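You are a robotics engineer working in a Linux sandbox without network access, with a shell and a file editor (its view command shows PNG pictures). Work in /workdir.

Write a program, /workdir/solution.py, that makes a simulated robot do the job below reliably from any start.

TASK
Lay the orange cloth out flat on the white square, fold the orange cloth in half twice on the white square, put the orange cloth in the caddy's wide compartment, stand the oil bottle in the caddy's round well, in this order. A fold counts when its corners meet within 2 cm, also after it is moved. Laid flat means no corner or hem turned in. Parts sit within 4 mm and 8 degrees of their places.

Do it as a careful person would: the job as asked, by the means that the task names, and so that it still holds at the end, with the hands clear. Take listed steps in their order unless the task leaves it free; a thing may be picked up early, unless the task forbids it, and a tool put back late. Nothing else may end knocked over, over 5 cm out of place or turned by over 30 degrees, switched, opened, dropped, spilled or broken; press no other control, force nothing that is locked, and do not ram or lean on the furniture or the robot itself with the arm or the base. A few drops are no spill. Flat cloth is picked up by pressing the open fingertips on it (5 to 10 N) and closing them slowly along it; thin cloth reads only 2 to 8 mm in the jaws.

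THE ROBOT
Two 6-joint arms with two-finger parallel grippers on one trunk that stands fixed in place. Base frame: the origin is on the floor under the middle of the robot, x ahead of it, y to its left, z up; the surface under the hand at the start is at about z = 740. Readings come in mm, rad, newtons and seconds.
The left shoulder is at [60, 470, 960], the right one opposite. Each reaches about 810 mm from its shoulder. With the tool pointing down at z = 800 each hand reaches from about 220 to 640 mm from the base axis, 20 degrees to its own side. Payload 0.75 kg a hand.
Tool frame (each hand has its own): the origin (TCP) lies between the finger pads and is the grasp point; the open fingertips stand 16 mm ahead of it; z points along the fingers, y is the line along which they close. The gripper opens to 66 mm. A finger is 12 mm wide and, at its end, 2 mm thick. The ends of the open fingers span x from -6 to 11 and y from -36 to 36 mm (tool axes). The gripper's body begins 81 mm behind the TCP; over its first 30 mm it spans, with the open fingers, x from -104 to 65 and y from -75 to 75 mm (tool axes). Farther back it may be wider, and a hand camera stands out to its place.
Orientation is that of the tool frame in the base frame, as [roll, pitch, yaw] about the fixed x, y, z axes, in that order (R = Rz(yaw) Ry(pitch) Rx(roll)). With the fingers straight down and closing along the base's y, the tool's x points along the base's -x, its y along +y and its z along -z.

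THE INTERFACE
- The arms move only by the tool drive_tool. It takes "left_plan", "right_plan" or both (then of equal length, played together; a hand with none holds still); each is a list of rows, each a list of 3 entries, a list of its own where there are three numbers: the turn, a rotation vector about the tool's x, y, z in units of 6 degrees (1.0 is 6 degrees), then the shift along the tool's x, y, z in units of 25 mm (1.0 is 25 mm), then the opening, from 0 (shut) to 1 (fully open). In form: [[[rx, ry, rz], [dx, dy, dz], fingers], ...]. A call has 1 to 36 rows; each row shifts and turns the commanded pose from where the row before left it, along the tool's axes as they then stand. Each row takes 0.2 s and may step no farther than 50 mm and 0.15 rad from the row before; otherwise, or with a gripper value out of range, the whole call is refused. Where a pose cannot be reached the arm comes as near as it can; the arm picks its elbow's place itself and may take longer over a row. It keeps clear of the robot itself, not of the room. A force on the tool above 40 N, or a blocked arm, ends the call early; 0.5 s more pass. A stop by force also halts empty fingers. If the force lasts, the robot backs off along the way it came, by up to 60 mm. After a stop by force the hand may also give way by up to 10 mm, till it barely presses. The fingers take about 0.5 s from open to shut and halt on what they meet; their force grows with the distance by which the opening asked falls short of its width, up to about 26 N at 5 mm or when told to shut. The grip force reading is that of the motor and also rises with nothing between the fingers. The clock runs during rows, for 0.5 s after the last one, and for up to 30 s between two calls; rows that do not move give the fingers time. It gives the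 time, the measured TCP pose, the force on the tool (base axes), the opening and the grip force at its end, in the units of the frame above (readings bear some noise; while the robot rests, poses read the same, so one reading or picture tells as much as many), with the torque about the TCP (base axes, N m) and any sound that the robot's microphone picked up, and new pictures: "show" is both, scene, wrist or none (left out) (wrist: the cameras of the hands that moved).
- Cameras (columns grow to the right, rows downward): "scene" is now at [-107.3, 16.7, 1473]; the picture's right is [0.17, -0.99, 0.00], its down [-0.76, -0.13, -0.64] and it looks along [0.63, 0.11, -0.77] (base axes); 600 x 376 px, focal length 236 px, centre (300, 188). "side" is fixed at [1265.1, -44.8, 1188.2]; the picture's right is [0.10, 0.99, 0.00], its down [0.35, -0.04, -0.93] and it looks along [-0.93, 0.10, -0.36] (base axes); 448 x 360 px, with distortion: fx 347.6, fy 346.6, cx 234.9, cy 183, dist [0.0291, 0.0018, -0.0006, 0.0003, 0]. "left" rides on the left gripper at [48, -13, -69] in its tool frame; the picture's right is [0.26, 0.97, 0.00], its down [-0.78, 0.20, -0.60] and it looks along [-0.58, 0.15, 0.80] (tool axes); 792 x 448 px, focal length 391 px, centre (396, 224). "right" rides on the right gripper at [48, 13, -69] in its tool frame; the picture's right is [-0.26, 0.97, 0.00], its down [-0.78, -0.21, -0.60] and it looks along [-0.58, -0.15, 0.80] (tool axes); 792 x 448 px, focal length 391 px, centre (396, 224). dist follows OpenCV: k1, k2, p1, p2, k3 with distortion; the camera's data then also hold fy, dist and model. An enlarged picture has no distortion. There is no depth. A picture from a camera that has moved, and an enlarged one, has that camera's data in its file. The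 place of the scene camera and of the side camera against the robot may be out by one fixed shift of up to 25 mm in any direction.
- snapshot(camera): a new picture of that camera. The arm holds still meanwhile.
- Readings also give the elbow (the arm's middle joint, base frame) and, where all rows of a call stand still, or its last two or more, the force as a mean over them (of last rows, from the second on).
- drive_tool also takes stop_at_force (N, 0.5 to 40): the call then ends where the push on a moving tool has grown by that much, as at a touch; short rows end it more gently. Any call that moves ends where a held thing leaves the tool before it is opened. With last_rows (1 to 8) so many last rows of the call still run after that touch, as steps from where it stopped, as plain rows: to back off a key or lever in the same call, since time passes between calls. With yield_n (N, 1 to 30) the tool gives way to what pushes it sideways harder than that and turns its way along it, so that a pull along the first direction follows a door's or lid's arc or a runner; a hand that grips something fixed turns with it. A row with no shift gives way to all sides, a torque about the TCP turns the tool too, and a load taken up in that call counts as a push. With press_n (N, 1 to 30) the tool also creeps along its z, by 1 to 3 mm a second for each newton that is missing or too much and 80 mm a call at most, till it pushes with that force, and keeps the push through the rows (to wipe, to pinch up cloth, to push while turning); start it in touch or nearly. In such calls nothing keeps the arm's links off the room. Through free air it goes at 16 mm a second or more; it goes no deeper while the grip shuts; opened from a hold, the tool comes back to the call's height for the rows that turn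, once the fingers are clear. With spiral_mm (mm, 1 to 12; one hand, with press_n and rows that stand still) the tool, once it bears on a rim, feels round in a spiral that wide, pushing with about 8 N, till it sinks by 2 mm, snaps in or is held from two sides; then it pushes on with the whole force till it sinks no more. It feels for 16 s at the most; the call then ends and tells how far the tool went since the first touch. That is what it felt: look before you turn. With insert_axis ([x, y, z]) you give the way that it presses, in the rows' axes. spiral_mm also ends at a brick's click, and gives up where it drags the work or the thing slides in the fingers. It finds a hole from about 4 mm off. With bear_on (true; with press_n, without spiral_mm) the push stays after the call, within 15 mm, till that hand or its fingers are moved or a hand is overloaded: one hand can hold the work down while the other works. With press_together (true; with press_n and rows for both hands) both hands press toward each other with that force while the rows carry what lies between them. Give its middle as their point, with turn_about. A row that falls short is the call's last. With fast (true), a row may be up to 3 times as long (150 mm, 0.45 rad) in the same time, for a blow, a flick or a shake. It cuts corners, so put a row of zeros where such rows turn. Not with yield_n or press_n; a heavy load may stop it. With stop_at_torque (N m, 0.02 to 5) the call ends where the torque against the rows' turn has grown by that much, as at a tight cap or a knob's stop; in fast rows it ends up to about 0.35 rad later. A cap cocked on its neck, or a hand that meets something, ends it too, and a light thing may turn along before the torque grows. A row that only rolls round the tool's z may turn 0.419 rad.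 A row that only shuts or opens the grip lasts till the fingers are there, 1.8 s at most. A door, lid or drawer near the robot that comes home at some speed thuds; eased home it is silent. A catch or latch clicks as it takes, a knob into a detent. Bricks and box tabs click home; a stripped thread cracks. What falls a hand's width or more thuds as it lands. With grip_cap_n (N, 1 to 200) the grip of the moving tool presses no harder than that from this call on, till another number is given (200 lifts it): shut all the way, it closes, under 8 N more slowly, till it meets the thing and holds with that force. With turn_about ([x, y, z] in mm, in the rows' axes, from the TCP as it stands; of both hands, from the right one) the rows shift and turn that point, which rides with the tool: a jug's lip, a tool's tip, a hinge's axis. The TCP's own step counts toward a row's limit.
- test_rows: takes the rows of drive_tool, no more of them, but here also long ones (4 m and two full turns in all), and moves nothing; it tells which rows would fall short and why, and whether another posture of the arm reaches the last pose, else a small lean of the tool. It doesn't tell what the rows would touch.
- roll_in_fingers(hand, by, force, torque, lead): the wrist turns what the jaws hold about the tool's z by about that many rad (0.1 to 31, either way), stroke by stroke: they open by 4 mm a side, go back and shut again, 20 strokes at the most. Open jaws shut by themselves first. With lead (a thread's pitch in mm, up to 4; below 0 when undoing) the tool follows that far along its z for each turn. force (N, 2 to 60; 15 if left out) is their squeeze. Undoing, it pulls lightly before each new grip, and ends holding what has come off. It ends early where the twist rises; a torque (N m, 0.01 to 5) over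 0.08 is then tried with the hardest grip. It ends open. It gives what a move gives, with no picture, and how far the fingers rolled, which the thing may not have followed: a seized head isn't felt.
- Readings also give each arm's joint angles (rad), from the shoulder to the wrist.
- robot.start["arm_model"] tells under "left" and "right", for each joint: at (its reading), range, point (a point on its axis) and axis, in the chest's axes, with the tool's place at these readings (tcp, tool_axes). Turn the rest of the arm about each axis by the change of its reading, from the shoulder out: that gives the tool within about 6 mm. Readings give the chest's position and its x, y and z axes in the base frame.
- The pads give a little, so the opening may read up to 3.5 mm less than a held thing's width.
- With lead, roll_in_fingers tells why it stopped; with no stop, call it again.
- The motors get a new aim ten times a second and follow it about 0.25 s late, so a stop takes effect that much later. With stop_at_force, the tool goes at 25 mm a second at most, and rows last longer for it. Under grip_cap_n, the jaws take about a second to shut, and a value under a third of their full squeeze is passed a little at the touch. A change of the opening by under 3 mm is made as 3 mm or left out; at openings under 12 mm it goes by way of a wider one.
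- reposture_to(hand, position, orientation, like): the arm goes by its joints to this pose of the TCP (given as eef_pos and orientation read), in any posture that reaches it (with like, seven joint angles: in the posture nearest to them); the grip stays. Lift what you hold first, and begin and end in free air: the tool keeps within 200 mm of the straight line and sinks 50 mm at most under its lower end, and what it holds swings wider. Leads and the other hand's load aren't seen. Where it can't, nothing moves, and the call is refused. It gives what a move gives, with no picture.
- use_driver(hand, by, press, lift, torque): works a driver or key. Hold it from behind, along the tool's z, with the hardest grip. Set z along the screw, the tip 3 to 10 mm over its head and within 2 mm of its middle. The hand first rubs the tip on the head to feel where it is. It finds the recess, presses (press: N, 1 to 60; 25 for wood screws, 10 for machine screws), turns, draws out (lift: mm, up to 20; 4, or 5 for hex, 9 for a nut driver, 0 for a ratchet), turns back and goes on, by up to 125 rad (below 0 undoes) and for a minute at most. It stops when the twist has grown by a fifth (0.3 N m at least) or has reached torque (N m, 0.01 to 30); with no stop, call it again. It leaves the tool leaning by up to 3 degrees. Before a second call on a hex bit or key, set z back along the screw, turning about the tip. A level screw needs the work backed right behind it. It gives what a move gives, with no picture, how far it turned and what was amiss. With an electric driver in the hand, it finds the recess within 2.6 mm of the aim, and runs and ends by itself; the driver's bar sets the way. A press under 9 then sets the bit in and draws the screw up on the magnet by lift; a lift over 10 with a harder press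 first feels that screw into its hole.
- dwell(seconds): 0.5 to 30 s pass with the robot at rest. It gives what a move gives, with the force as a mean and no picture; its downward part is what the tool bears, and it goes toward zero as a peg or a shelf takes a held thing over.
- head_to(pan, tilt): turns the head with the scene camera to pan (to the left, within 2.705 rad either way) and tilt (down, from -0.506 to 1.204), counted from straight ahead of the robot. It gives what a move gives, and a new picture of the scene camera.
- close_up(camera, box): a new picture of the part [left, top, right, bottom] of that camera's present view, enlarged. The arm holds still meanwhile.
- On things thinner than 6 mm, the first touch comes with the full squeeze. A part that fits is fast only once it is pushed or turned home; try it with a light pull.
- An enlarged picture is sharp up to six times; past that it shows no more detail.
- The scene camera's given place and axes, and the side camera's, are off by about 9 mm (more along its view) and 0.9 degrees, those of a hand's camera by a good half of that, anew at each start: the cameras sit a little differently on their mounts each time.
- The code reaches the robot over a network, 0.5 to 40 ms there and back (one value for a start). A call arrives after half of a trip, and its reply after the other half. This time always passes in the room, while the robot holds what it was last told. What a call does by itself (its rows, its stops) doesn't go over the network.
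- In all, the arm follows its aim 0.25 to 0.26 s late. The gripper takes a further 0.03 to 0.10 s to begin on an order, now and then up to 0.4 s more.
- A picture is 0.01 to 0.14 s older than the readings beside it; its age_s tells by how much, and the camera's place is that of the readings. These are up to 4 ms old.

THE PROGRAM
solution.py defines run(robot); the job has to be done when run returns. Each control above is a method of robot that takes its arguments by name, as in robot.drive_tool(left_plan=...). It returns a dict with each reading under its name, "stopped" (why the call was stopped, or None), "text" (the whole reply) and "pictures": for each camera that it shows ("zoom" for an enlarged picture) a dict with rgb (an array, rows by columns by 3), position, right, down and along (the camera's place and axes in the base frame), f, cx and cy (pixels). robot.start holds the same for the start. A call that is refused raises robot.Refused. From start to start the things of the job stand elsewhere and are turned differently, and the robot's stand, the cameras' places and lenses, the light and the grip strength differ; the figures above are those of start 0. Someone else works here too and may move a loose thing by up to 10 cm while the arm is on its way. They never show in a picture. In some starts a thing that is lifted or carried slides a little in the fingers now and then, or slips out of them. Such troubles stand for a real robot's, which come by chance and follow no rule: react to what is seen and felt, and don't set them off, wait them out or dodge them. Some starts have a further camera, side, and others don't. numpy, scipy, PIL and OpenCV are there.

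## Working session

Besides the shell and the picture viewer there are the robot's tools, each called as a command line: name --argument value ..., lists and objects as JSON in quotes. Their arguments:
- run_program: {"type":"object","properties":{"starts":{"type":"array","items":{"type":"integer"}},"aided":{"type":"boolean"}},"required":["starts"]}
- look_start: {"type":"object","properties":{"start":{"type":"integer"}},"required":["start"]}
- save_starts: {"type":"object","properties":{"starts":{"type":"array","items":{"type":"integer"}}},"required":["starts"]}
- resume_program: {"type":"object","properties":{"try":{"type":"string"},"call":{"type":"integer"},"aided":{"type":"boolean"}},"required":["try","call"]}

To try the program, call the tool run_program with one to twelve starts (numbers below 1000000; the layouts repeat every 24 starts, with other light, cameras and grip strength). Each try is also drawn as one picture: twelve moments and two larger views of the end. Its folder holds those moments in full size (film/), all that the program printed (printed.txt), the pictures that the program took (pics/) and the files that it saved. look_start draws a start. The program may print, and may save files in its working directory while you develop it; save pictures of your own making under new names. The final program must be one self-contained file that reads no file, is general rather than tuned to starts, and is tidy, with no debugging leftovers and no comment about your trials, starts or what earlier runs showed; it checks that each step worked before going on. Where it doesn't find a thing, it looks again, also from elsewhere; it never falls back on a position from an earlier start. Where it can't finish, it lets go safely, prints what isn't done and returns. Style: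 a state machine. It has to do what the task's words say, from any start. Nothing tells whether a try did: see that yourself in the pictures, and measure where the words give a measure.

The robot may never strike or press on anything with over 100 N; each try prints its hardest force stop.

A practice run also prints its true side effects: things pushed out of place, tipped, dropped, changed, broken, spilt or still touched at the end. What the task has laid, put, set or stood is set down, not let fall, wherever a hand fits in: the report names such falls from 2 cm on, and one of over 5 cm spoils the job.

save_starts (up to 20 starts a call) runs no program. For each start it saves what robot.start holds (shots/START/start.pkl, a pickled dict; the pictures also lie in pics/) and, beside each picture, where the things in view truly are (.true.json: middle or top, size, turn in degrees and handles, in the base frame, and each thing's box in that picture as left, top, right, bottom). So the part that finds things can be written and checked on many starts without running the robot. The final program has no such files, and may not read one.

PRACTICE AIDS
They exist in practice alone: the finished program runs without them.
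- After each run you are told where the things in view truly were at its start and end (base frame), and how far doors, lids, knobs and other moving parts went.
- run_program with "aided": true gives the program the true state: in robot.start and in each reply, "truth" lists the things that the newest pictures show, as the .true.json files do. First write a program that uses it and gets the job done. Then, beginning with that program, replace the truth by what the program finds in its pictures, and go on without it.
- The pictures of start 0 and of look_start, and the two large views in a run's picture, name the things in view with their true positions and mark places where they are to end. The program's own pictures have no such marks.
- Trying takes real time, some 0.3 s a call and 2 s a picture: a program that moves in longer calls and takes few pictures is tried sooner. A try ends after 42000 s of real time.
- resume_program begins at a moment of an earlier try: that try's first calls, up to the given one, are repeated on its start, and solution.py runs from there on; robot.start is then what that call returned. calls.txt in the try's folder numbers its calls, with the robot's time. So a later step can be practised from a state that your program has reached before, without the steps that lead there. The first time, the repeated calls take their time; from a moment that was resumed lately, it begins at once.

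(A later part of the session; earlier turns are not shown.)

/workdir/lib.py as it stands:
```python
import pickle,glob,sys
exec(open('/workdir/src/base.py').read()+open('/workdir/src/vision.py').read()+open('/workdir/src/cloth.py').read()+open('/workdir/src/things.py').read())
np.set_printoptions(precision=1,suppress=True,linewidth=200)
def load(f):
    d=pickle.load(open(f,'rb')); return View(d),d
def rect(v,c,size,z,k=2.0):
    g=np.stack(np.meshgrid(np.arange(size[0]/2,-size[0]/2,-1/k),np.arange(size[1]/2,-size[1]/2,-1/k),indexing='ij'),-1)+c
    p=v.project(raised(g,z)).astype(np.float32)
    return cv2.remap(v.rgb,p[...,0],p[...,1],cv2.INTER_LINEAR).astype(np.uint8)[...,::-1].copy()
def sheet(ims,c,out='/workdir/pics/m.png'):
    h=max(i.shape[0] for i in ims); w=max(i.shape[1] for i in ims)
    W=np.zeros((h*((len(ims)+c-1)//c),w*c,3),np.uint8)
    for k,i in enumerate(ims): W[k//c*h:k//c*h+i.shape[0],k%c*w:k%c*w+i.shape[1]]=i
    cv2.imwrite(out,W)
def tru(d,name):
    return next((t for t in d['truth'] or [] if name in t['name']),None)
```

```bash
cd /workdir; mkdir -p old/v19; cp src/*.py old/v19/; cat an107.py; ls runs/071_start107 runs/071_start131 | head -120; cat src/r47.py; cat src/r28.py
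```

```text
from lib import *
ims=[]
for f in sys.argv[1:]:
    im=cv2.imread(glob.glob('runs/'+f+'*.jpg')[0]); s=min(500/im.shape[1],400/im.shape[0]); im=cv2.resize(im,None,fx=s,fy=s); cv2.putText(im,f,(4,14),0,.5,(0,0,0),1); ims.append(im)
sheet(ims,3)
runs/071_start107:
a01_survey.jpg
a02_take_tip.jpg
a03_hang.jpg
a04_take_tail.jpg
a05_hang.jpg
a06_take_apex.jpg
a07_hang.jpg
a08_survey.jpg
a09_hang.jpg
a10_survey.jpg
a11_survey.jpg
a12_hang.jpg
a13_check_half.jpg
a14_pat_corner.jpg
a15_check_quarter.jpg
a16_corner_w0.jpg
a17_caddy_take_spine.jpg
a18_check_quarter.jpg
a19_caddy_take_spine.jpg
a20_check_quarter.jpg
a21_caddy_take_spine.jpg
a22_check_quarter.jpg
a23_caddy_take_spine.jpg
a24_check_quarter.jpg
a25_caddy_take_spine.jpg
a26_hang.jpg
a27_check_stowed.jpg
a28_caddy_check_stowed.jpg
a29_stowed.jpg
a30_caddy_w0.jpg
calls.txt
film
film.png
log.txt
pics
printed.txt
solution.py
v01_survey.pkl
v02_take_tip.pkl
v03_hang.pkl
v04_take_tail.pkl
v05_hang.pkl
v06_take_apex.pkl
v07_hang.pkl
v08_survey.pkl
v09_hang.pkl
v10_survey.pkl
v11_survey.pkl
v12_hang.pkl
v13_check_half.pkl
v14_pat_corner.pkl
v15_check_quarter.pkl
v16_corner_w0.pkl
v17_caddy_take_spine.pkl
v18_check_quarter.pkl
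v19_caddy_take_spine.pkl
v20_check_quarter.pkl
v21_caddy_take_spine.pkl
v22_check_quarter.pkl
v23_caddy_take_spine.pkl
v24_check_quarter.pkl
v25_caddy_take_spine.pkl
v26_hang.pkl
v27_check_stowed.pkl
v28_caddy_check_stowed.pkl
v29_stowed.pkl
v30_caddy_w0.pkl

runs/071_start131:
a01_survey.jpg
a02_take_tip.jpg
a03_hang.jpg
a04_take_tail.jpg
a05_hang.jpg
a06_take_apex.jpg
a07_hang.jpg
a08_survey.jpg
a09_hang.jpg
a10_survey.jpg
a11_survey.jpg
a12_hang.jpg
a13_survey.jpg
a14_survey.jpg
a15_hang.jpg
a16_survey.jpg
a17_survey.jpg
a18_survey.jpg
a19_hang.jpg
a20_check_half.jpg
a21_pat_corner.jpg
a22_check_quarter.jpg
a23_corner_w0.jpg
a24_caddy_take_spine.jpg
a25_check_quarter.jpg
a26_caddy_take_spine.jpg
a27_hang.jpg
a28_check_stowed.jpg
a29_caddy_check_stowed.jpg
a30_stowed.jpg
a31_caddy_w0.jpg
calls.txt
film
film.png
log.txt
pics
printed.txt
solution.py
v01_survey.pkl
v02_take_tip.pkl
v03_hang.pkl
v04_take_tail.pkl
v05_hang.pkl
v06_take_apex.pkl
v07_hang.pkl
v08_survey.pkl
v09_hang.pkl
v10_survey.pkl
v11_survey.pkl
v12_hang.pkl
class Exp5(Exp):
    def look_beside(self, hand, corner, yaw, floor, back, height):
        cu = self.eyes.close_up
        def spy(*a):
            v = cu(*a); self.keep('corner_w0' if hand == 'right' else 'caddy_w0', v, None, self.t); return v
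        self.eyes.close_up = spy
        try: return super().look_beside(hand, corner, yaw, floor, back, height)
        finally: self.eyes.close_up = cu
    def judge_fold(self, spread):
        print('   SEEN', spread); self.done[1] = True; return False
    def check_quarter(self):
        return Dev.check_quarter(self)
    def take_bottle(self):
        return None
def run(robot):
    J = begin(robot, Exp5); A = J.arms; state = J.survey if getattr(robot, "flat", False) else J.take_tip
    while state and (A.last['time_s'] < 300 or J.done[0]):
        state = step(J, state)
    print('END', state, A.last['time_s'], J.done)
def rel(J, tag):
    if not J.t or not hasattr(J, 'ids'): return
    C = TC(J); print('REL', tag, {n: (C[k] - C[J.ids['Br']]).round().astype(int).tolist() for n, k in J.ids.items() if n != 'Br'}, 'max', int(max(norm(C[i] - C[j]) for i in range(4) for j in range(i))))
class Exp(Dev):
    def fold_once(self):
        C = TC(self); r = np.argsort(C[:, 1])[:2]; l = np.argsort(C[:, 1])[2:]; r = r[np.argsort(C[r, 0])]; l = l[np.argsort(C[l, 0])]
        self.ids = dict(Br=r[0], Tr=r[1], Tl=l[1], Bl=l[0]); return super().fold_once()
    def spread(self):
        super().spread(); rel(self, self.tag)
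    def fold_twice(self):
        self.tag = 'check_half'; return super().fold_twice()
    def check_quarter(self):
        s = super().check_quarter()
        if self.cloth is not None:
            sh = Sheet(self.cloth); self.zoom('quarter_z', sh.middle, (200, 230))
        return s
def run(robot):
    J = begin(robot, Exp); A = J.arms; state = J.survey if getattr(robot, "flat", False) else J.take_tip
    while state and (A.last['time_s'] < 400 or J.done[0]):
        state = step(J, state)
    print('END', state, A.last['time_s'], J.done)
```

```bash
cd /workdir; cat src/handling.py
```

```text
# ---------------------------------------------------------------- handling cloth

PRESS = 9.0  # newtons
GOOD_HOLD = 1.45  # what the jaws read at least with a pleat in them
SCOOP_LEAN = 0.75
CREEP = 1.4 * UP  # a row that doesn't move at all would wait for the fingers


class Pinch:
    """Where a hand is to pinch: the outer finger's spot, the way from it to the inner finger, and the opening.

    The inner finger stays put while the jaws shut, unless the pinch is centred. Partner is the other hand's place.
    """

    def __init__(self, hand, outer, inward, opening, centred=False, partner=None, floor=TABLE):
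        self.hand, self.opening, self.centred, self.floor = hand, opening, centred, floor
        self.middle = outer + unit(inward) * opening / 2
        outward = heading(radial(hand, self.middle))
        utmost = self.middle + outward * (6.0 + max(0.0, outward @ unit(inward)) * opening / 2 * (not centred))
        self.stance = level_attitude(hand, raised(utmost, floor), bearing(inward) + np.pi / 2, partner)
        if self.middle[0] < STAND_FRONT + 7 + 0.1 * abs(self.middle[1] - SHOULDER[hand][1]):
            self.stance = None
        if self.stance:
            self.yaw, self.tilt = self.stance
            self.axes = attitude(self.yaw, self.tilt)
            self.sign = np.sign(self.axes[:2, 1] @ inward)
            self.line = self.sign * self.axes[:2, 1]
            self.askew = abs(float(cross2(self.line, unit(inward))))

    @classmethod
    def at_tip(cls, hand, tip, partner=None, opening=30.0):
        """A small bite of a tip, along its middle line; a larger one would crease it for good."""
        return cls(hand, tip.place - 2.0 * tip.inward, tip.inward, opening, partner=partner)

    @classmethod
    def along_hem(cls, hand, place, along, inside, inset, opening, centred=False):
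        """A pleat across a hem, with both fingers on the cloth even where the jaws can't be set parallel to it."""
        across = turned(unit(along), np.pi / 2)
        across *= np.sign(across @ inside)
        pinch = cls(hand, place - opening / 2 * unit(along) + inset * across, along, opening, centred)
        if pinch.stance:
            pinch.middle = pinch.middle + across * max(0.0, pinch.askew * opening / 2 - 2.0)
        return pinch

    def touch(self):
        """The tool's tip when the fingers touch down."""
        pad = np.clip(2.5 + 20 * self.tilt, -4.0, 9.0)
        return raised(self.middle - pad * self.axes[:2, 0], touch_height(self.axes, self.floor))

    def face_about(self):
        """The same pinch with the hand turned by half a turn."""
        self.yaw, self.tilt, self.sign = wrapped(self.yaw + np.pi), -self.tilt, -self.sign
        self.axes = attitude(self.yaw, self.tilt)

    def rolled(self, angle):
        """The axes with the outer finger raised by this angle."""
        return spin(angle * raised(turned(self.line, np.pi / 2), 0.0)) @ self.axes

    def widen(self, more):
        self.opening += more
        if not self.centred:
            self.middle = self.middle + self.line * (more / 2 + 3.0)


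def leant(axes, toward, angle):
    """The axes with the fingers swung toward a level direction."""
    return spin(angle * np.cross(-UP, raised(unit(toward[:2]), 0.0))) @ axes


def leaning(hand, tip, upright, toward, angle):
    """Axes that lean by up to this angle: less where the arm's reach would bring the gripper down to the table."""
    for part in np.linspace(1, 0, 11):
        axes = leant(upright, toward, part * angle)
        if -within_reach(hand, tip, axes)[2, 2] > np.cos(0.87):
            break
    return axes


def touch_height(axes, floor=TABLE):
    return floor + 0.5 + 9.0 * norm(axes[:2, 2])


class Handler:
    """The hands' moves with the cloth."""

    def __init__(self, arms):
        self.arms = arms
        self.held = {}

    def holds(self, *hands):
        return all(hand in self.held and 0.95 < self.arms.width(hand) < 14 for hand in hands)

    def hover(self, spots):
        """Steers the tips till they stand right above their spots. Gives the aims that this took."""
        aims = dict(spots)
        for _ in range(3):
            self.arms.move({hand: [(aim + 7 * UP,)] for hand, aim in aims.items()}, speed=60)
            off = {hand: raised(self.arms.pose(hand)[0] - spot, 0.0) for hand, spot in spots.items()}
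            if max(map(norm, off.values())) < 0.9:
                break
            aims = {hand: aims[hand] - 0.8 * np.clip(off[hand], -6, 6) for hand in spots}
        return aims

    def press_on(self, spots):
        """From just above, sets each tip on its spot and presses. Gives the poses that keep up the push."""
        arms = self.arms
        arms.play({hand: [(spot + height * UP, arms.aim(hand)[1], arms.opening[hand], push)
                          for height, push in ((4.0, 0.0), (0.5, 0.0), (0.0, PRESS))] for hand, spot in spots.items()})
        return {hand: (raised(spot, arms.pose(hand)[0][2] - 0.5), arms.aim(hand)[1]) for hand, spot in spots.items()}

    def shut_on(self, pinches):
        spots = {p.hand: p.touch() for p in pinches}
        poses, tracks = self.press_on(self.hover(spots) if pinches[0].centred else spots), {}
        for p in pinches:
            tip, axes = poses[p.hand]
            slide = 0.0 if p.centred else p.sign / 2
            tracks[p.hand] = [(tip + slide * (p.opening - width) * axes[:, 1] + CREEP * (0.5 - row % 2), axes, width, PRESS)
                              for row, width in enumerate((*np.linspace(p.opening, 13.0, 6)[1:], 0.0, 0.0), 1)]
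            self.held[p.hand] = p
        self.arms.play(tracks)

    def pinch(self, pinches):
        """Presses the open fingertips on the cloth and shuts them. True if every hand then holds some.

        A small bite is tried by a short lift, and one that fails is taken again, wider.
        """
        arms = self.arms
        if not arms.move({p.hand: [(p.touch() + 80 * UP, p.axes, p.opening),
                                   (p.touch() + 40 * UP,), (p.touch() + 12 * UP,)] for p in pinches}):
            return False
        self.shut_on(pinches)
        missed = [p for p in pinches if arms.width(p.hand) < GOOD_HOLD]
        doubtful = [p for p in pinches if p not in missed and not p.centred]
        if doubtful:
            arms.move({p.hand: [(arms.pose(p.hand)[0] + 35 * UP,)] for p in doubtful})
            missed += [p for p in doubtful if not self.holds(p.hand)]
        if missed:
            for p in missed:
                p.widen(10.0)
            arms.move({p.hand: [(arms.aim(p.hand)[0] + UP, None, 20.0), (arms.aim(p.hand)[0] + 2 * UP, None, p.opening),
                                (p.touch() + 24 * UP,), (p.touch() + 16 * UP,)] for p in missed})
            self.shut_on(missed)
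        return self.holds(*(p.hand for p in pinches))

    def let_go(self, hands, sweep=(0.0, 0.0), floor=TABLE):
        """Opens the jaws close above the floor and lifts them; a sweep lays over the flap that stood in them."""
        arms, paths = self.arms, {}
        high = [hand for hand in hands if self.holds(hand) and arms.aim(hand)[0][2] > floor + 25]
        for nearer in (0.0, 0.2, 0.2) if high else ():
            places = {hand: arms.aim(hand)[0] + nearer * (SHOULDER[hand] - arms.aim(hand)[0]) for hand in high}
            if arms.move({hand: [(raised(place, floor + 18),)] for hand, place in places.items()}, speed=120):
                break
        for hand in hands:
            tip = arms.aim(hand)[0]
            away = tip + raised(sweep, 0.0)
            paths[hand] = [(tip + CREEP, None, 16.0), (tip, None, 16.0 if any(sweep) else 36.0),
                           (tip + CREEP,), (away,), (away + 45 * UP,)]
            self.held.pop(hand, None)
        arms.move(paths, speed=110)

    def drag(self, strokes):
        """Presses the fingertips on the cloth and slides it: (from, to) for each hand. False if out of reach."""
        stances = {hand: level_attitude(hand, raised(max(ends, key=lambda p: norm(p - SHOULDER[hand][:2])), TABLE),
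                                        radial(hand, ends[1]), strokes[OTHER[hand]][1]) for hand, ends in strokes.items()}
        if not all(stances.values()):
            return False
        arms = self.arms
        axes = {hand: attitude(*stance) for hand, stance in stances.items()}
        spots = {hand: raised(strokes[hand][0], touch_height(axes[hand])) for hand in strokes}
        if not arms.move({hand: [(spot + 70 * UP, axes[hand], 16.0), (spot + 12 * UP,)] for hand, spot in spots.items()}):
            return False
        poses = self.press_on(spots)
        lags = {hand: np.zeros(2) for hand in strokes}
        longest = max(norm(end - start) for start, end in strokes.values())
        for share in (min(1.0, 14.0 / longest), min(1.0, 30.0 / longest), 1.0):
            places = {hand: start + share * (end - start) for hand, (start, end) in strokes.items()}
            if not arms.move({hand: [(raised(places[hand] - lags[hand], poses[hand][0][2]),)] for hand in strokes}, 70, PRESS):
                break
            lags = {hand: np.clip(arms.miss(hand)[:2], -12, 12) for hand in strokes}
        arms.move({hand: [(arms.aim(hand)[0] + 45 * UP,)] for hand in strokes}, speed=110)
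        return True

    def stroke(self, pinches, steps):
        """The inner finger pins the cloth while the outer one goes through (opening, height above the cloth) steps."""
        arms = self.arms

        def pose(p, pin, width, lift):
            return pin + raised(-p.line * width / 2, lift / 2), p.rolled(lift / width), width

        pins = {p.hand: p.touch() + raised(p.line * p.opening / 2, 0.0) for p in pinches}
        starts = {p.hand: pose(p, pins[p.hand], *steps[0]) for p in pinches}
        if not arms.move({hand: [(tip + 70 * UP, axes, width), (tip + 35 * UP,), (tip + 12 * UP,)]
                          for hand, (tip, axes, width) in starts.items()}):
            return
        pressed = self.press_on({hand: start[0] for hand, start in starts.items()})
        arms.play({p.hand: [(*pose(p, pins[p.hand] + pressed[p.hand][0] - starts[p.hand][0], *step), PRESS)
                            for step in steps[1:]] for p in pinches})
        arms.move({p.hand: [(arms.aim(p.hand)[0] + 50 * UP,)] for p in pinches}, speed=130)

    def smooth(self, pinches):
        """A pinch backward: the outer finger skims over the corner and unfolds what lies on top of it."""
        self.stroke(pinches, list(zip(np.linspace(13.0, FULL_OPEN, 9), np.linspace(2.6, 0.8, 9))))

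    def slip_off(self, hands):
        """Opens the leaning jaws and draws them back off the cloth."""
        paths = {}
        for hand in hands:
            tip, axes = self.arms.aim(hand)
            paths[hand] = [(tip + CREEP, None, 16.0), (tip, None, 26.0), (tip - 25 * axes[:, 2], None, 30.0),
                           (tip - 40 * axes[:, 2] + 25 * UP,)]
            self.held.pop(hand, None)
        self.arms.move(paths, speed=110)

    @staticmethod
    def trail(length, travel, slack, last=6.0):
        """(distance, height) of a hand that lays hanging cloth down: level at first, so that its end trails."""
        laid = min(25 + slack, 0.3 * length)
        return [(0.0, length + slack), (travel - length + laid - 10, length - laid), (travel - 25, last + 12), (travel, last)]

    def lay_kite(self, start, end):
        """Hangs the cloth from the right hand and draws it out on the table. True if the hand still holds it."""
        arms = self.arms
        tip, upright = arms.aim("right")[0], attitude(bearing(end - start) + np.pi / 2)
        arms.move({"right": [(raised(tip[:2] + 25 * self.held["right"].line, TABLE + 90),)]})
        if self.holds("right"):
            arms.move({"right": [(raised((tip[:2] + start) / 2, TABLE + 380), upright), (raised(start, TABLE + 445), upright)]})
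            self.put_down({"right": [(raised(start + gone * unit(end - start), TABLE + height), upright)
                                     for gone, height in self.trail(392.0, norm(end - start), 32.0, 14.0)]})
        return self.holds("right")

    def put_down(self, paths, speed=200.0):
        """Moves hands that hold the cloth low; a wrist that went the long way round would wring it."""
        self.arms.move(paths, speed=speed, go_round=False)

    def lay(self, start, end, length, span, ease=16.0, slack=20.0, by_corners=False):
        """Both hands lift the cloth till it hangs by this length, stretch it across the way and lay it from start to end.

        Jaws that hold corners turn with them, which keeps the hem between them from rolling over, and end leaning.
        True if both hands still hold the cloth.
        """
        arms = self.arms
        tips = {hand: arms.pose(hand)[0][:2] for hand in HANDS}
        middle, line = (tips["left"] + tips["right"]) / 2, tips["left"] - tips["right"]
        turn = wrapped(np.pi / 2 - bearing(line))
        yaws = {hand: radial(hand, tips[hand]) + wrapped(bearing(arms.aim(hand)[1][:2, 1]) - np.pi / 2 - radial(hand, tips[hand]))
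                for hand in HANDS}
        way = np.sign(end[0] - start[0])
        twists = {hand: by_corners * (0.7 * way * SIDE[hand] - wrapped(yaws[hand] - bearing(line), np.pi)) for hand in HANDS}

        def waypoint(hand, place, height, share, width, twisted=0.0):
            half = SIDE[hand] * width / 2 * heading(bearing(line) + share * turn)
            tip = raised(place + half, TABLE + height)
            yaw = yaws[hand] + share * turn + twisted * twists[hand]
            yaw = np.clip(yaw, radial(hand, tip) - 2.6, radial(hand, tip) + 2.6)
            return tip, attitude(yaw, lean_from(place - half, tip, yaw))

        arms.move({hand: [(raised(tips[hand] - SIDE[hand] * ease / 2 * unit(line), TABLE + 45),)] for hand in HANDS})
        if not self.holds(*HANDS):
            return False
        lift, down = {}, {}
        for hand in HANDS:
            lift[hand] = [waypoint(hand, middle + share * (start - middle), np.interp(share, [0.0, 0.8], [90.0, length + 35]),
                                   share, norm(line) - ease, share / 2) for share in np.linspace(0, 1, 6)]
            lift[hand].append(waypoint(hand, start, length + 35, 1.0, span, 0.5))
            down[hand] = [waypoint(hand, start + gone * unit(end - start), height, 1.0, span, twisted)
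                          for (gone, height), twisted in zip(self.trail(length, norm(end - start), slack), (0.5, 0.7, 1.0, 1.0))]
            tip, axes = down[hand][-1]
            yaw = bearing(axes[:2, 1]) - np.pi / 2
            if by_corners:
                inward = heading(-SIDE[hand] * (2.0 if way > 0 else 0.6))
                ends = [tip + raised([-way * back, 0], up) for (tip, _), back, up in zip(down[hand][-2:], (35, 14), (55, 26))]
                down[hand][-2:] = [(tip, leaning(hand, tip, attitude(yaw), inward, lean)) for tip, lean in zip(ends, (0.6, 0.8))]
                continue
            stance = extension(hand, tip, axes) > WRIST_REACH and level_attitude(hand, raised(tip, TABLE), yaw)
            if stance:
                axes = attitude(*stance) @ spin(np.pi * UP * (abs(wrapped(stance[0] - yaw)) > np.pi / 2))
            down[hand][-2:] = [(tip + 9 * norm(axes[:2, 2]) * UP, axes) for tip, _ in down[hand][-2:]]
        arms.move(lift)
        self.put_down(down)
        return self.holds(*HANDS)

    def regrip(self, yaw, tilt):
        """The left hand loosens its hold on a pleat that stands on the table, and takes it again at this tilt."""
        tip = self.arms.aim("left")[0]
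        self.arms.move({"left": [(tip, attitude(yaw, self.held["left"].tilt)), (tip, None, 13.0),
                                 (tip, attitude(yaw, tilt)), (tip, None, 0.0)]})

    def fan(self, target):
        """The left hand carries its end of a strip's spine over to the other end, and lets go there.

        It first peels the strip back along the diagonal, then circles the spine's middle, so the flap is never slack.
        Held high, the flap doesn't drag the lower half along. At last the fingers lean toward the flap, so that its
        two layers lie as they will once they are free.
        """
        arms = self.arms
        start = arms.pose("left")[0][:2]
        along = unit(target - start)
        across = turned(along, np.pi / 2)
        pivot = (start + target) / 2 - 17 * across
        yaw, tilt = wrapped(bearing(arms.aim("left")[1][:2, 1]) - np.pi / 2), 0.0

        def mirrored(angle, height, share=1.0, lean=0.0):
            normal = turned(along, angle)
            place = start + 2 * share * normal * ((pivot - start) @ normal)
            tip = raised(place - (share == 1) * unit(place - pivot) * max(height - 35, 0) ** 1.5 / 14, TABLE + height)
            return tip, leaning("left", tip, attitude(yaw - share * (np.pi - 2 * angle), tilt), turned(across, 2 * angle), lean)

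        forced = np.arcsin(within_reach("left", *mirrored(0.0, 15.0, lean=0.7))[:2, 2] @ along)
        if forced - self.held["left"].tilt > 0.2:
            tilt = min(forced, 0.35)
            self.regrip(yaw, tilt)
        peel = [mirrored(np.pi / 4, height, share) for share, height in ((0.15, 35.0), (0.5, 75.0), (1.0, 55.0))]
        circle = [mirrored(angle, np.interp(angle, [0.0, 0.05, 0.55, np.pi / 4], [15.0, 65.0, 65.0, 55.0]),
                           lean=np.interp(angle, [np.pi / 8, np.pi / 4], [0.7, 0.0]))
                  for angle in (*np.linspace(np.pi / 4, 0, 9)[1:-1], 0.05, 0.0)]
        arms.move({"left": peel + circle}, speed=110)
        self.slip_off(["left"])

    def scoop(self, place, inward, depth, rise):
        """The left hand leans till its lower finger slides under a fold, and shuts on the fold.

        That finger lifts the fold by rise, and on to the other one; an upper finger that came down would drag the top
        layer back. The smaller the rise, the surer is the hold.
        """
        arms, opening = self.arms, min(36.0 + 1.25 * rise, 46.0)
        axes = leant(attitude(bearing(inward) + np.pi / 2), inward, SCOOP_LEAN)
        axes = within_reach("left", raised(place, TABLE + 12), axes)
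        to_middle = axes[:, 1] * np.sign(axes[2, 1]) * opening / 2

        def tip(gone, height):
            return raised(place + gone * inward, TABLE + 1.6 + height) + to_middle

        if not arms.move({"left": [(tip(-30, 110), axes, opening), (tip(-30, 70),), (tip(-22, 25),), (tip(-18, 10),)]}):
            return
        level = (self.press_on({"left": tip(-16, 0)})["left"][0] - tip(-16, 0))[2] + 1.0
        arms.move({"left": [(tip(-16, level + 0.5),), (tip(depth, level),)]}, speed=45)
        gone, level = depth + 0.4 * rise, level + rise
        arms.move({"left": [(tip(gone, level),)]}, speed=45)
        travels = (opening - 5) * np.array([0.16, 0.32, 0.48, 0.64, 0.8, 1.0, 1.0])
        arms.play({"left": [(tip(gone + 0.34 * travel, level + 0.3 * travel) + CREEP * (row % 2), axes,
                             (opening - travel) * (row < 6), 0.0) for row, travel in enumerate(travels, 1)]})
        self.held["left"] = None
```

```bash
cd /workdir; python3 an107.py 071_start107/a11 071_start107/a12 071_start107/a13 071_start107/a14 071_start107/a16 071_start107/a30 071_start131/a18 071_start131/a19 071_start131/a20 071_start131/a21 071_start131/a23 071_start131/a31; grep -nE 'REL|SEEN|fold_' runs/071_start107/log.txt runs/071_start131/log.txt | head -40
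```

```text
runs/071_start107/log.txt:77:## fold_once 117.6 call 77
runs/071_start107/log.txt:83:  lay<fold_once            t=126.2 | l [482.8  74.8 783.7] lag[ 0.2 -0.8 -1.3] F[ 3 -2 -6] w2.6 | r [ 472.8 -206.9  786. ] lag[-3.   0.8  1. ] F[-1  0 -6] w2.9
runs/071_start107/log.txt:84:  lay<fold_once            t=128.8 | l [640.7  76.8 907.3] lag[-0.9 -5.   1.2] F[12 -9  0] w2.6 | r [ 641.2 -208.   907.8] lag[-0.4  3.6  1.7] F[-10  -3  -3] w2.7
runs/071_start107/log.txt:88:## fold_twice 133.7 call 86
runs/071_start107/log.txt:92:REL check_half {'Tr': [33, 4, 0], 'Tl': [36, 321, 0], 'Bl': [26, 317, 0]} max 323
runs/071_start107/log.txt:94:  fan<fold_twice           t=146.2 | l [ 336.9 -211.   756.6] lag[ 0.2 -1.2  1.6] F[-1 -2  4] w2.0
runs/071_start107/log.txt:106:REL check_quarter {'Tr': [32, 2, 0], 'Tl': [29, -3, 2], 'Bl': [22, 8, 6]} max 32
runs/071_start107/log.txt:111:   SEEN 14.04783269608528
runs/071_start107/log.txt:125:REL check_quarter {'Tr': [31, 0, 0], 'Tl': [28, -5, 2], 'Bl': [22, 9, 6]} max 31
runs/071_start107/log.txt:139:REL check_quarter {'Tr': [31, 2, 0], 'Tl': [28, -3, 2], 'Bl': [22, 11, 6]} max 31
runs/071_start107/log.txt:153:REL check_quarter {'Tr': [31, 2, 0], 'Tl': [28, -3, 2], 'Bl': [23, 12, 6]} max 31
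runs/071_start107/log.txt:167:REL check_quarter {'Tr': [31, 3, 0], 'Tl': [29, -2, 2], 'Bl': [23, 13, 6]} max 31
runs/071_start107/log.txt:184:REL check_stowed {'Tr': [28, 6, 0], 'Tl': [25, 8, 2], 'Bl': [17, 22, 6]} max 28
runs/071_start107/log.txt:189:REL check_stowed {'Tr': [28, 6, 0], 'Tl': [25, 8, 2], 'Bl': [17, 22, 6]} max 28
runs/071_start107/log.txt:194:   SEEN 18.22133921263913
runs/071_start131/log.txt:134:## fold_once 190.5 call 125
runs/071_start131/log.txt:142:  lay<fold_once            t=201.0 | l [470.4  74.3 783.9] lag[ 1.3  0.8 -1.1] F[ 8 -8 -5] w2.9 | r [ 477.6 -207.8  781.9] lag[-1.8 -1.2 -3.1] F[ 0  0 -6] w2.9
runs/071_start131/log.txt:143:  lay<fold_once            t=204.0 | l [642.5  79.  911.5] lag[-0.5 -1.8  1.8] F[ 3 -2 -1] w2.3 | r [ 642.9 -209.4  908. ] lag[-0.1  0.1 -1.7] F[-3 -1 -1] w2.9
runs/071_start131/log.txt:147:## fold_twice 208.8 call 136
runs/071_start131/log.txt:151:REL check_half {'Tr': [3, -1, 2], 'Tl': [-13, 292, 5], 'Bl': [2, 315, -3]} max 316
runs/071_start131/log.txt:153:  fan<fold_twice           t=225.8 | l [ 348.2 -200.8  757.6] lag[3.8 1.  2.6] F[ 0 -2  4] w2.3
runs/071_start131/log.txt:165:REL check_quarter {'Tr': [0, -1, 2], 'Tl': [-15, 18, -1], 'Bl': [4, 6, 7]} max 24
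runs/071_start131/log.txt:170:   SEEN 16.661853797149934
runs/071_start131/log.txt:184:REL check_quarter {'Tr': [1, -1, 2], 'Tl': [-15, 18, 0], 'Bl': [4, 6, 7]} max 24
runs/071_start131/log.txt:201:REL check_stowed {'Tr': [0, -2, 3], 'Tl': [-12, 19, 0], 'Bl': [3, 10, 13]} max 24
runs/071_start131/log.txt:206:REL check_stowed {'Tr': [0, -2, 3], 'Tl': [-12, 19, 0], 'Bl': [3, 10, 13]} max 24
runs/071_start131/log.txt:211:   SEEN 13.784558814826916
```

View /workdir/pics/m.png

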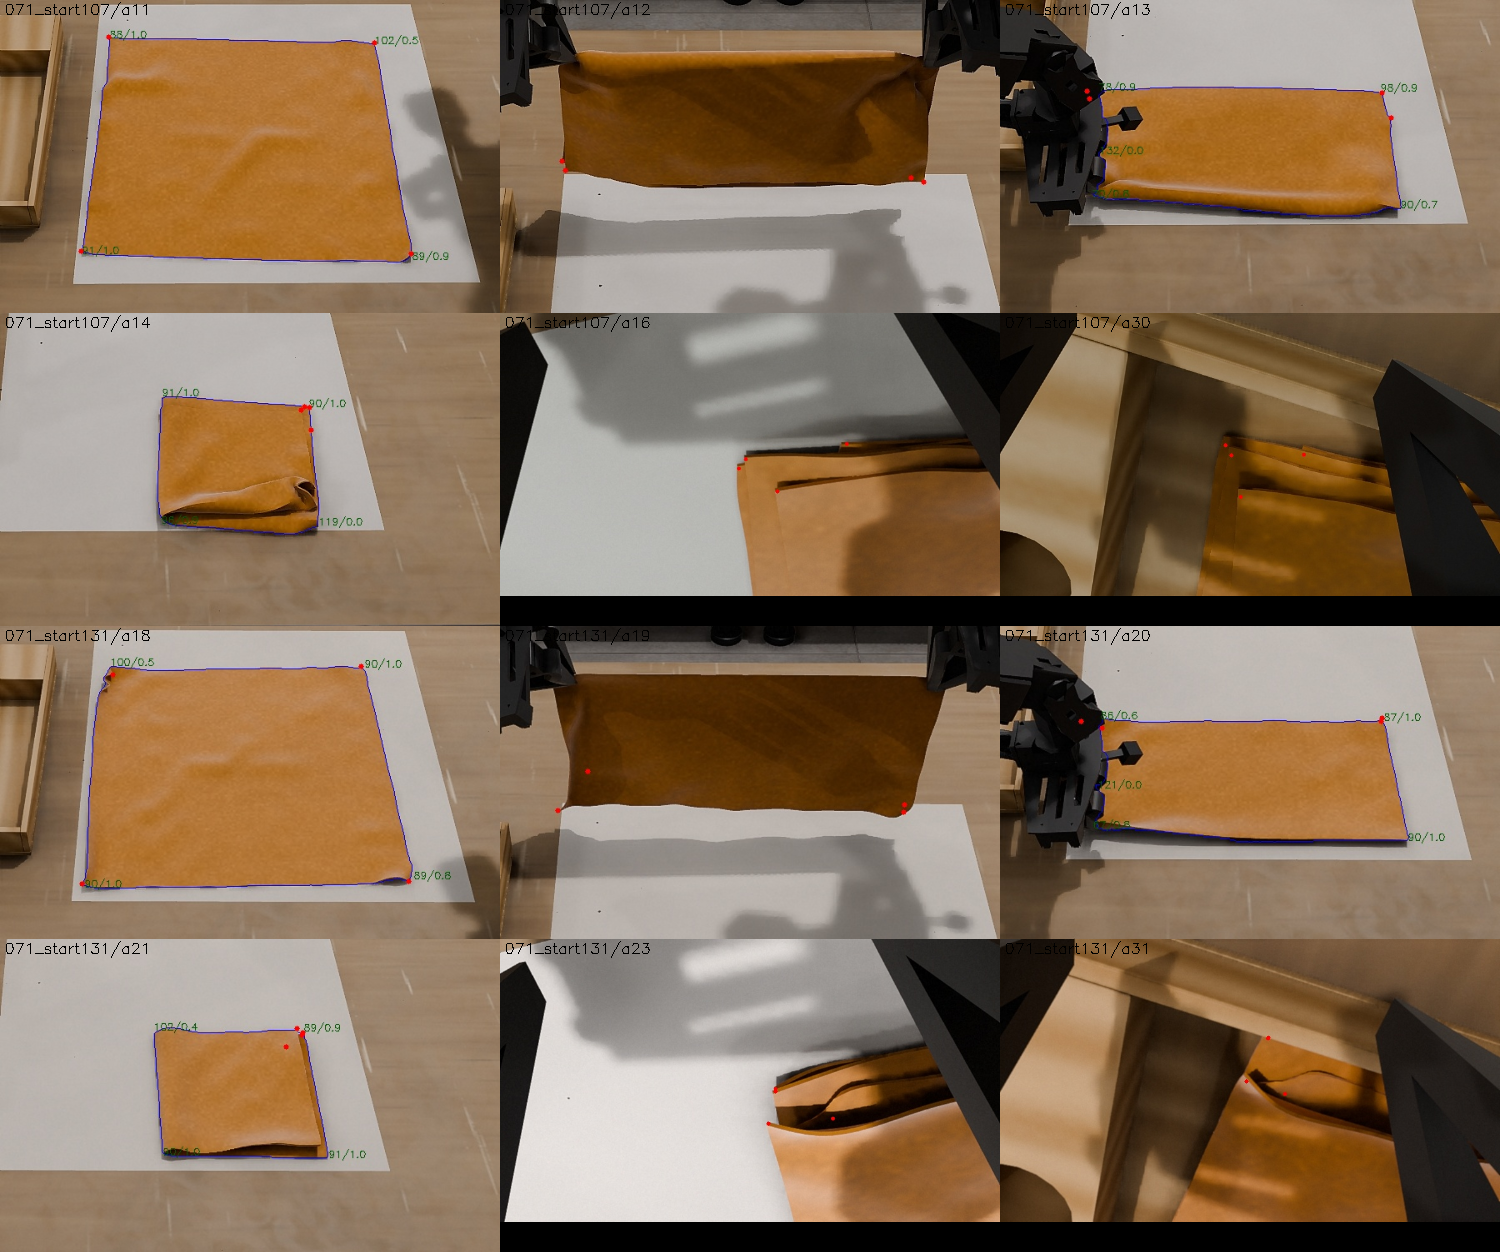

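```bash
cd /workdir; ls runs | sed 's/_.*//' | uniq | tail -15 | tr '\n' ' '; echo; for r in 059 066 067 070 071; do for d in runs/${r}_start*; do echo -n "$(basename $d) sim=$(tail -1 $d/calls.txt | cut -c1-40 | tr -s ' ') | $(stat -c %y $d/solution.py | cut -c12-19) $(stat -c %y $d/calls.txt | cut -c12-19)"; echo; done; done 2>/dev/null | head -70
```

```text
057 058 059 060 061 062 063 064 065 066 067 068 069 070 071 
059_start48 sim=136 230.7 s close_up | 16:07:54 00:00:00
059_start49 sim=259 457.9 s close_up | 16:07:10 00:00:00
059_start50 sim=300 547.7 s close_up | 16:07:55 00:00:00
059_start51 sim=229 395.7 s close_up | 16:07:08 00:00:00
059_start52 sim=232 414.9 s close_up | 16:07:09 00:00:00
059_start53 sim=143 242.9 s close_up | 16:07:53 00:00:00
059_start54 sim=159 268.0 s close_up | 16:07:08 00:00:00
059_start55 sim=319 542.1 s close_up | 16:07:08 00:00:00
059_start56 sim=219 376.9 s close_up | 16:07:09 00:00:00
059_start57 sim=169 296.8 s close_up | 16:07:52 00:00:00
059_start58 sim=133 216.1 s close_up | 16:07:55 00:00:00
059_start59 sim=199 336.0 s close_up | 16:07:55 00:00:00
066_start84 sim=351 564.0 s drive_tool | 02:22:19 00:00:00
066_start85 sim=365 564.6 s drive_tool | 02:22:18 00:00:00
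066_start86 sim=363 570.3 s drive_tool | 02:23:03 00:00:00
066_start87 sim=382 607.5 s drive_tool | 02:23:04 00:00:00
066_start88 sim=341 535.3 s close_up | 02:22:22 00:00:00
066_start89 sim=165 258.9 s close_up | 02:22:22 00:00:00
066_start90 sim=353 565.5 s drive_tool | 02:22:22 00:00:00
066_start91 sim=145 226.7 s close_up | 02:22:59 00:00:00
066_start92 sim=205 320.4 s close_up | 02:23:04 00:00:00
066_start93 sim=300 463.0 s close_up | 02:23:04 00:00:00
066_start94 sim=310 494.5 s close_up | 02:22:22 00:00:00
066_start95 sim=360 560.7 s drive_tool | 02:23:03 00:00:00
067_start106 sim=152 235.2 s close_up | 04:20:08 00:00:00
067_start108 sim=189 293.8 s close_up | 04:19:23 00:00:00
067_start114 sim=171 251.2 s close_up | 04:19:23 00:00:00
067_start119 sim=199 307.4 s drive_tool | 04:20:06 00:00:00
067_start130 sim=193 308.6 s drive_tool | 04:19:23 00:00:00
067_start132 sim=164 254.2 s close_up | 04:20:05 00:00:00
067_start138 sim=142 217.2 s close_up | 04:19:23 00:00:00
067_start143 sim=204 315.5 s close_up | 04:20:06 00:00:00
067_start154 sim=166 262.3 s close_up | 04:20:11 00:00:00
067_start156 sim=242 377.1 s close_up | 04:19:24 00:00:00
067_start162 sim=198 298.4 s close_up | 04:20:08 00:00:00
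067_start167 sim=152 239.1 s close_up | 04:19:24 00:00:00
070_start108 sim=147 227.0 s close_up | 05:28:09 00:00:00
071_start107 sim=163 258.6 s close_up | 05:35:50 00:00:00
071_start109 sim=151 234.0 s close_up | 05:35:11 00:00:00
071_start131 sim=183 292.0 s close_up | 05:35:43 00:00:00
071_start133 sim=220 345.4 s close_up | 05:35:13 00:00:00
071_start178 sim=187 287.3 s close_up | 05:35:09 00:00:00
071_start180 sim=143 227.6 s close_up | 05:35:43 00:00:00
071_start186 sim=169 254.0 s close_up | 05:35:50 00:00:00
071_start191 sim=192 301.9 s drive_tool | 05:35:49 00:00:00
071_start202 sim=183 279.3 s close_up | 05:35:13 00:00:00
071_start204 sim=177 277.6 s close_up | 05:35:06 00:00:00
071_start210 sim=171 260.8 s close_up | 05:35:47 00:00:00
071_start215 sim=197 310.3 s close_up | 05:35:08 00:00:00
```

```bash
cd /workdir; cat src/job_flat.py
```

```text
    # ------------------------------------------------------------ states that lay the cloth flat

    def survey(self):
        """Looks at the free cloth and picks the next step from how open it lies."""
        self.done = [False] * len(self.STEPS)
        self.park(wide=False)
        cloth = self.see_cloth()
        if cloth is None:
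            return self.search_cloth
        sheet = Sheet(cloth)
        slack = 1.0 + 0.1 * np.clip(self.spent["lay"] - 4, 0, 4)
        turned_in = sheet.cuts > TURNED_IN * slack
        curl = {k: sheet.cuts[k] / CURLED[k] for k in NEAR}
        final = self.wear[list(NEAR)].sum() <= self.wear[list(FAR)].sum() or self.spent["lay"] > 2
        if self.lies_spread():
            rounds, before, self.cuts = self.spent["smooth"], self.cuts, sheet.cuts
            self.flaps = [k for k in range(4) if turned_in[k] and (rounds <= 1 or sheet.cuts[k] < before[k] - 3)
                          or rounds == 0 and final and (k in FAR or curl[k] > 1)]
            if self.flaps and self.spend("smooth", 4):
                return self.smooth_corners
        slack += 0.25 * np.clip(self.wear[list(FAR)].mean() - 1, 0, 1)  # one more lay would bring worn corners near
        if final and not turned_in.any() and max(curl.values()) < slack ** 2 and self.lies_open(1.9):
            if self.lies_open(slack) and self.lies_on_square():
                self.done[0] = True
                return self.fold_once
            if self.spend("tug", 2):
                return self.tug
        if cloth.area > 0.58 * CLOTH ** 2 and self.spent["hem"] < (6 if cloth.area > 0.85 * CLOTH ** 2 else 3):
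            return self.take_hem
        return self.take_tip

    def lies_spread(self):
        """Whether nothing but corners is turned in."""
        sheet = Sheet(self.cloth)
        return self.cloth.area > 0.93 * CLOTH ** 2 and sheet.fill > 0.94 and max(sheet.waviness) < 30

    def lies_open(self, slack):
        """Whether the outline is a full rectangle with straight sides."""
        sheet = Sheet(self.cloth)
        return (self.cloth.area > (1.02 - 0.035 * slack) * CLOTH ** 2 and sheet.fill > 1 - 0.015 * slack
                and max(sheet.waviness) < 9 * slack and abs(sheet.sides[0] - sheet.sides[2]) < 12 * slack)

    def lies_on_square(self):
        return np.abs(self.cloth.points - self.square).max() < SQUARE / 2 + 1 and abs(Sheet(self.cloth).yaw) < 0.13

    def flat_place(self):
        """Where the open cloth is best laid: on the square, as near to the hands' common reach as that allows."""
        return self.square + np.clip([470.0, 0.0] - self.square, [-22, -18], [22, 18])

    def corner_pinches(self, sheet, pair, insets, opening):
        """For the left and the right corner of a pair, as far as insets names them and the hands reach them."""
        pinches = [Pinch(hand, sheet.corners[k] + insets[k] * sheet.inward[k], sheet.inward[k], opening, partner=sheet.corners[other])
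                   for hand, k, other in zip(HANDS, pair, pair[::-1]) if k in insets]
        pinches = [pinch for pinch in pinches if self.on_table(pinch)]
        if pinches:
            self.park([hand for hand in HANDS if hand not in (pinch.hand for pinch in pinches)], wide=False)
        return pinches

    def smooth_corners(self):
        """A corner that has been pinched stays folded over until a finger has pressed it flat."""
        sheet = Sheet(self.cloth)
        insets = {k: max(-3.0, min(2 * sheet.gaps[k] - 42, sheet.gaps[k] - 4)) for k in self.flaps}
        for pair in (NEAR, FAR):
            pinches = self.corner_pinches(sheet, pair, insets, FULL_OPEN)
            if pinches:
                self.handler.smooth(pinches)
        return self.survey

    def slide_to(self, place):
        """Two fingertips near the leading corners slide the open cloth to a place and pull it straight."""
        sheet = Sheet(self.cloth)
        ahead = 1.0 if place[0] > sheet.middle[0] else -1.0
        for behind, inside in ((32.0, 18.0), (45.0, 15.0), (60.0, 13.0), (80.0, 13.0), (110.0, 13.0)):
            strokes = {}
            for hand, index in zip(HANDS, FAR if ahead > 0 else NEAR):
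                inset = np.array([ahead * behind, SIDE[hand] * inside])
                goal = place + np.array([ahead * np.mean(sheet.sides[::2]), SIDE[hand] * (sheet.sides[2 - int(ahead)] + 8)]) / 2
                strokes[hand] = (sheet.corners[index] - turned(inset, sheet.yaw), goal - inset)
            if self.handler.drag(strokes):
                return True
        return False

    def tug(self):
        return self.survey if self.slide_to(self.flat_place()) else self.take_hem

    def take_tip(self):
        """The right hand takes the likeliest corner and draws the cloth out by it."""
        self.park()
        cloth = self.see_cloth()
        if cloth is None:
            return self.search_cloth
        tips = [(corner_odds(self.view, cloth, tip) + self.random.uniform(0.0, 0.3), tip) for tip in cloth.tips]
        tips += [(-9.0, Tip(point, unit(cloth.middle - point))) for point in cloth.points[::20]]
        choices = []
        for odds, tip in tips:
            pinch = Pinch.at_tip("right", tip, opening=30.0 + 8.0 * min(self.spent["miss"], 2))
            if self.on_table(pinch):
                again = any(norm(tip.place - spot) < 50 for spot in self.just_held)
                choices.append((odds - 0.5 * pinch.tilt - 2.0 * pinch.askew - 2.5 * again, pinch))
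        self.just_held, self.spent["hem"] = [], 0
        if not choices:
            return self.fetch
        return self.draw_out(max(choices, key=lambda choice: choice[0])[1])

    def draw_out(self, pinch):
        return self.lay_kite if self.handler.pinch([pinch]) else self.miss_tip

    def miss_tip(self):
        self.spent["miss"] += 1
        self.handler.let_go(["right"])
        return self.take_tip

    def lay_kite(self):
        self.park(["left"])
        start = np.array([max(335.0, self.square[0] - 225), min(self.square[1] + 240, 175.0)])
        if not self.handler.lay_kite(start, start + 540 * heading(-1.36)):
            return self.miss_tip
        self.spent["miss"] = self.spent["tail"] = self.spent["apex"] = 0
        return self.take_tail

    def search_cloth(self):
        """Cloth that the scene camera doesn't show on the table is looked for in the caddy, and with the hands' cameras."""
        if not self.spend("search", 4):
            return None
        self.park()
        if self.see_cloth():
            return self.survey
        spots = covered_floor(self.see_caddy(), self.well, self.caddy_yaw) if self.find_caddy() else []
        if spots:
            return self.bring(Pinch("left", np.mean(spots, 0) - [0, 20], [0, 1], 40.0, floor=CADDY_FLOOR + 2), 230.0)
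        for hand, offset in (("left", (0, 100)), ("right", (-100, -250)), ("right", (100, -350))):
            self.cloth = orange_outline(self.look_down(hand, self.square + offset, 0.0, TABLE + 300, 0.55), self.square)
            self.park([hand])
            if self.cloth:
                return self.fetch
        return None

    def fetch(self):
        """Cloth with no tip in the right hand's reach is taken anywhere by its edge, with either hand."""
        cloth = self.cloth
        pinches = [Pinch(hand, point, cloth.middle - point, 40.0) for point in cloth.points[::10] for hand in HANDS]
        pinches = [pinch for pinch in pinches if self.on_table(pinch)]
        if not pinches or not self.spend("fetch", 4):
            return None
        return self.bring(min(pinches, key=lambda pinch: pinch.tilt + pinch.askew + abs(pinch.middle[1]) / 500), 40.0)

    def bring(self, pinch, height):
        """Takes the cloth by this pinch to where both hands reach it."""
        if pinch.stance and self.handler.pinch([pinch]):
            self.arms.move({pinch.hand: [(raised(pinch.middle, TABLE + height),), (raised([400.0, 0.0], TABLE + height),),
                                         (raised([370.0, -120.0 * SIDE[pinch.hand]], TABLE + 20),)]}, speed=160)
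            self.handler.let_go([pinch.hand])
        else:
            self.handler.let_go([pinch.hand], floor=pinch.floor)
        return self.take_tip

    def drop_anchor(self):
        self.just_held = [self.arms.pose("right")[0][:2]]
        self.handler.let_go(list(self.handler.held) or ["right"])
        return self.take_tip

    def take_tail(self):
        """The left hand takes the hem near the far end; stretched between the hands, the cloth hangs as a triangle."""
        cloth = self.see_cloth()
        if cloth is None:
            return self.drop_anchor
        anchor = self.arms.pose("right")[0][:2]
        reaches = np.linalg.norm(cloth.points - anchor, axis=1)
        index = int(np.argmax(reaches))
        tail, choices = cloth.points[index], []
        for way in (1, -1):
            steps = int(np.clip(cloth.edge_from(index, way)[2] - 26, 46, 80) / Outline.STEP)
            before, spot, after = cloth.points[(index + way * steps + np.array([-9, 0, 9])) % len(reaches)]
            pinch = Pinch.along_hem("left", spot, way * (after - before), turned(after - before, np.pi / 2), 9.0, 36.0)
            spread = abs(cross2(unit(spot - tail), unit(anchor - tail)))
            if self.on_table(pinch) and spread > 0.4:
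                choices.append((min(spread, 0.75) + steps / 100 - 0.2 * pinch.tilt, pinch))
        if not choices or reaches.max() < 352 - 14 * min(self.spent["short"], 3):
            self.spent["short"] += 1
            return self.drop_anchor
        if not self.handler.pinch([max(choices, key=lambda choice: choice[0])[1]]):
            self.handler.let_go(["left"])
            self.park(["left"])
            return self.take_tail if self.spend("tail", 3) else self.drop_anchor
        span = norm(self.arms.pose("left")[0][:2] - anchor) + 5
        start = np.array([max(275.0, self.square[0] - 275), min(self.square[1] + 185, 175.0) - span / 2])
        if not self.handler.lay(start, start + [335, 0], 227.0, span, slack=15.0):
            self.handler.let_go(HANDS)
            return self.survey
        self.handler.let_go(["left"])
        return self.take_apex

    def take_apex(self):
        """The triangle's apex is a neighbour of the held corner; by these two the cloth hangs open."""
        self.park(["left"], wide=False)
        cloth = self.see_cloth()
        if cloth is None or not self.handler.holds("right"):
            return self.drop_anchor
        anchor = self.arms.pose("right")[0][:2]
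        apex = cloth.farthest(cloth.points @ heading(np.pi + 0.25))
        pinch = Pinch.at_tip("left", apex, anchor)
        if not (self.on_table(pinch) and 205 < norm(apex.place - anchor) < 335):
            return self.drop_anchor
        if not self.handler.pinch([pinch]):
            self.handler.let_go(["left"])
            return self.take_apex if self.spend("apex", 3) else self.drop_anchor
        self.wear = self.wear.mean() + np.array([1, 0, 0, 1])
        return self.lay_toward

    def take_hem(self):
        """Both hands take the two soundest neighbouring corners of the roughly spread cloth, to turn it over by them.

        What was tucked under then lies on top. Corners that have been held stay curled up a little. That does no harm
        at the far hem, which is folded inside, so the last lay is one away from the robot, by the near corners.
        """
        sheet, choices = Sheet(self.cloth), []
        is_spread = self.lies_spread()
        tips = sheet.tips
        if is_spread:
            tips = [Tip(corner + gap * inward, inward) if cut > TURNED_IN else tip
                    for tip, corner, inward, gap, cut in zip(tips, sheet.corners, sheet.inward, sheet.gaps, sheet.cuts)]
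        flaws = 6.0 * np.maximum(sheet.skews - 0.06, 0.0) + np.clip(sheet.cuts - TURNED_IN, 0.0, 9.0) / 3
        for pair, liking in ((NEAR, 0.7 * is_spread), (FAR, 0.0), ((2, 3), -0.4), ((0, 1), -0.4)):
            left, right = (tips[k] for k in pair)
            line = left.place - right.place
            pinches = [Pinch.at_tip("left", left, right.place), Pinch.at_tip("right", right, left.place)]
            clean = left.cornerness + right.cornerness
            if (all(map(self.on_table, pinches)) and 205 < norm(line) < 335 and unit(line)[1] > -0.25
                    and (clean > 1.2 or self.cloth.area > 0.75 * CLOTH ** 2)):
                again = sum(norm(tip.place - spot) < 60 for tip in (left, right) for spot in self.just_held)
                value = liking - flaws[list(pair)].sum() - max(280 - norm(line), 0) / 20 - sum(0.2 * p.tilt + p.askew for p in pinches)
                wear = self.wear[[pair[1], (pair[0] + 2) % 4, (pair[1] + 2) % 4, pair[0]]] + [1, 0, 0, 1]
                value -= 0.3 * np.clip(wear[[0, 3] if pair == FAR else [1, 2]] - 1, 0, 2).sum()
                if not is_spread:
                    value += 0.3 * clean - 0.2 * again + self.random.uniform(0, 0.4)
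                choices.append((value, pair, pinches, wear))
        if not choices:
            return self.take_tip
        self.spent["hem"] += 1
        _, pair, pinches, wear = max(choices, key=lambda choice: choice[0])
        if not self.handler.pinch(pinches):
            self.handler.let_go(HANDS)
            return self.survey
        self.wear = wear
        return self.lay_toward if pair == FAR else self.lay_away

    def held_span(self):
        """How far apart the hands have to be to stretch the hem between them."""
        span = norm(self.arms.pose("left")[0] - self.arms.pose("right")[0])
        return span + np.clip(276 - span, 3, 16)

    def farthest(self, reach, y):
        """How far ahead both hands get with the held cloth's middle at y, each within this reach of its shoulder."""
        aside = SHOULDER["left"][1] + abs(y) - self.held_span() / 2
        return SHOULDER["left"][0] + np.sqrt(reach ** 2 - aside ** 2)

    def lay_toward(self):
        end = max(np.clip(self.square[0] - 155, 287.0, 315.0), self.square[0] - TABLE_FRONT + 35)
        return self.lay_open(min(end + 375, self.farthest(745.0, self.flat_place()[1])), end)

    def lay_away(self):
        nearest = max(STAND_FRONT + 30, self.square[0] - TABLE_FRONT - 20)
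        end = min(max(self.flat_place()[0] + CLOTH / 2, nearest + 345), self.farthest(705.0, self.flat_place()[1]))
        self.wear = self.wear[[1, 0, 3, 2]]
        return self.lay_open(max(end - 375, nearest), end)

    def lay_open(self, start, end):
        """Hung by two corners, the cloth falls open; it is laid down so that the free hem trails."""
        y = self.flat_place()[1]
        laid = self.handler.lay(np.array([start, y]), np.array([end, y]), 288.0, self.held_span(), by_corners=True)
        self.just_held = [self.arms.pose(hand)[0][:2] for hand in HANDS]
        if laid:
            self.handler.slip_off(HANDS)
        else:
            self.handler.let_go(HANDS)
        self.spent["lay"] += 1
        self.spent["tug"] = self.spent["smooth"] = 0
        return self.survey
```

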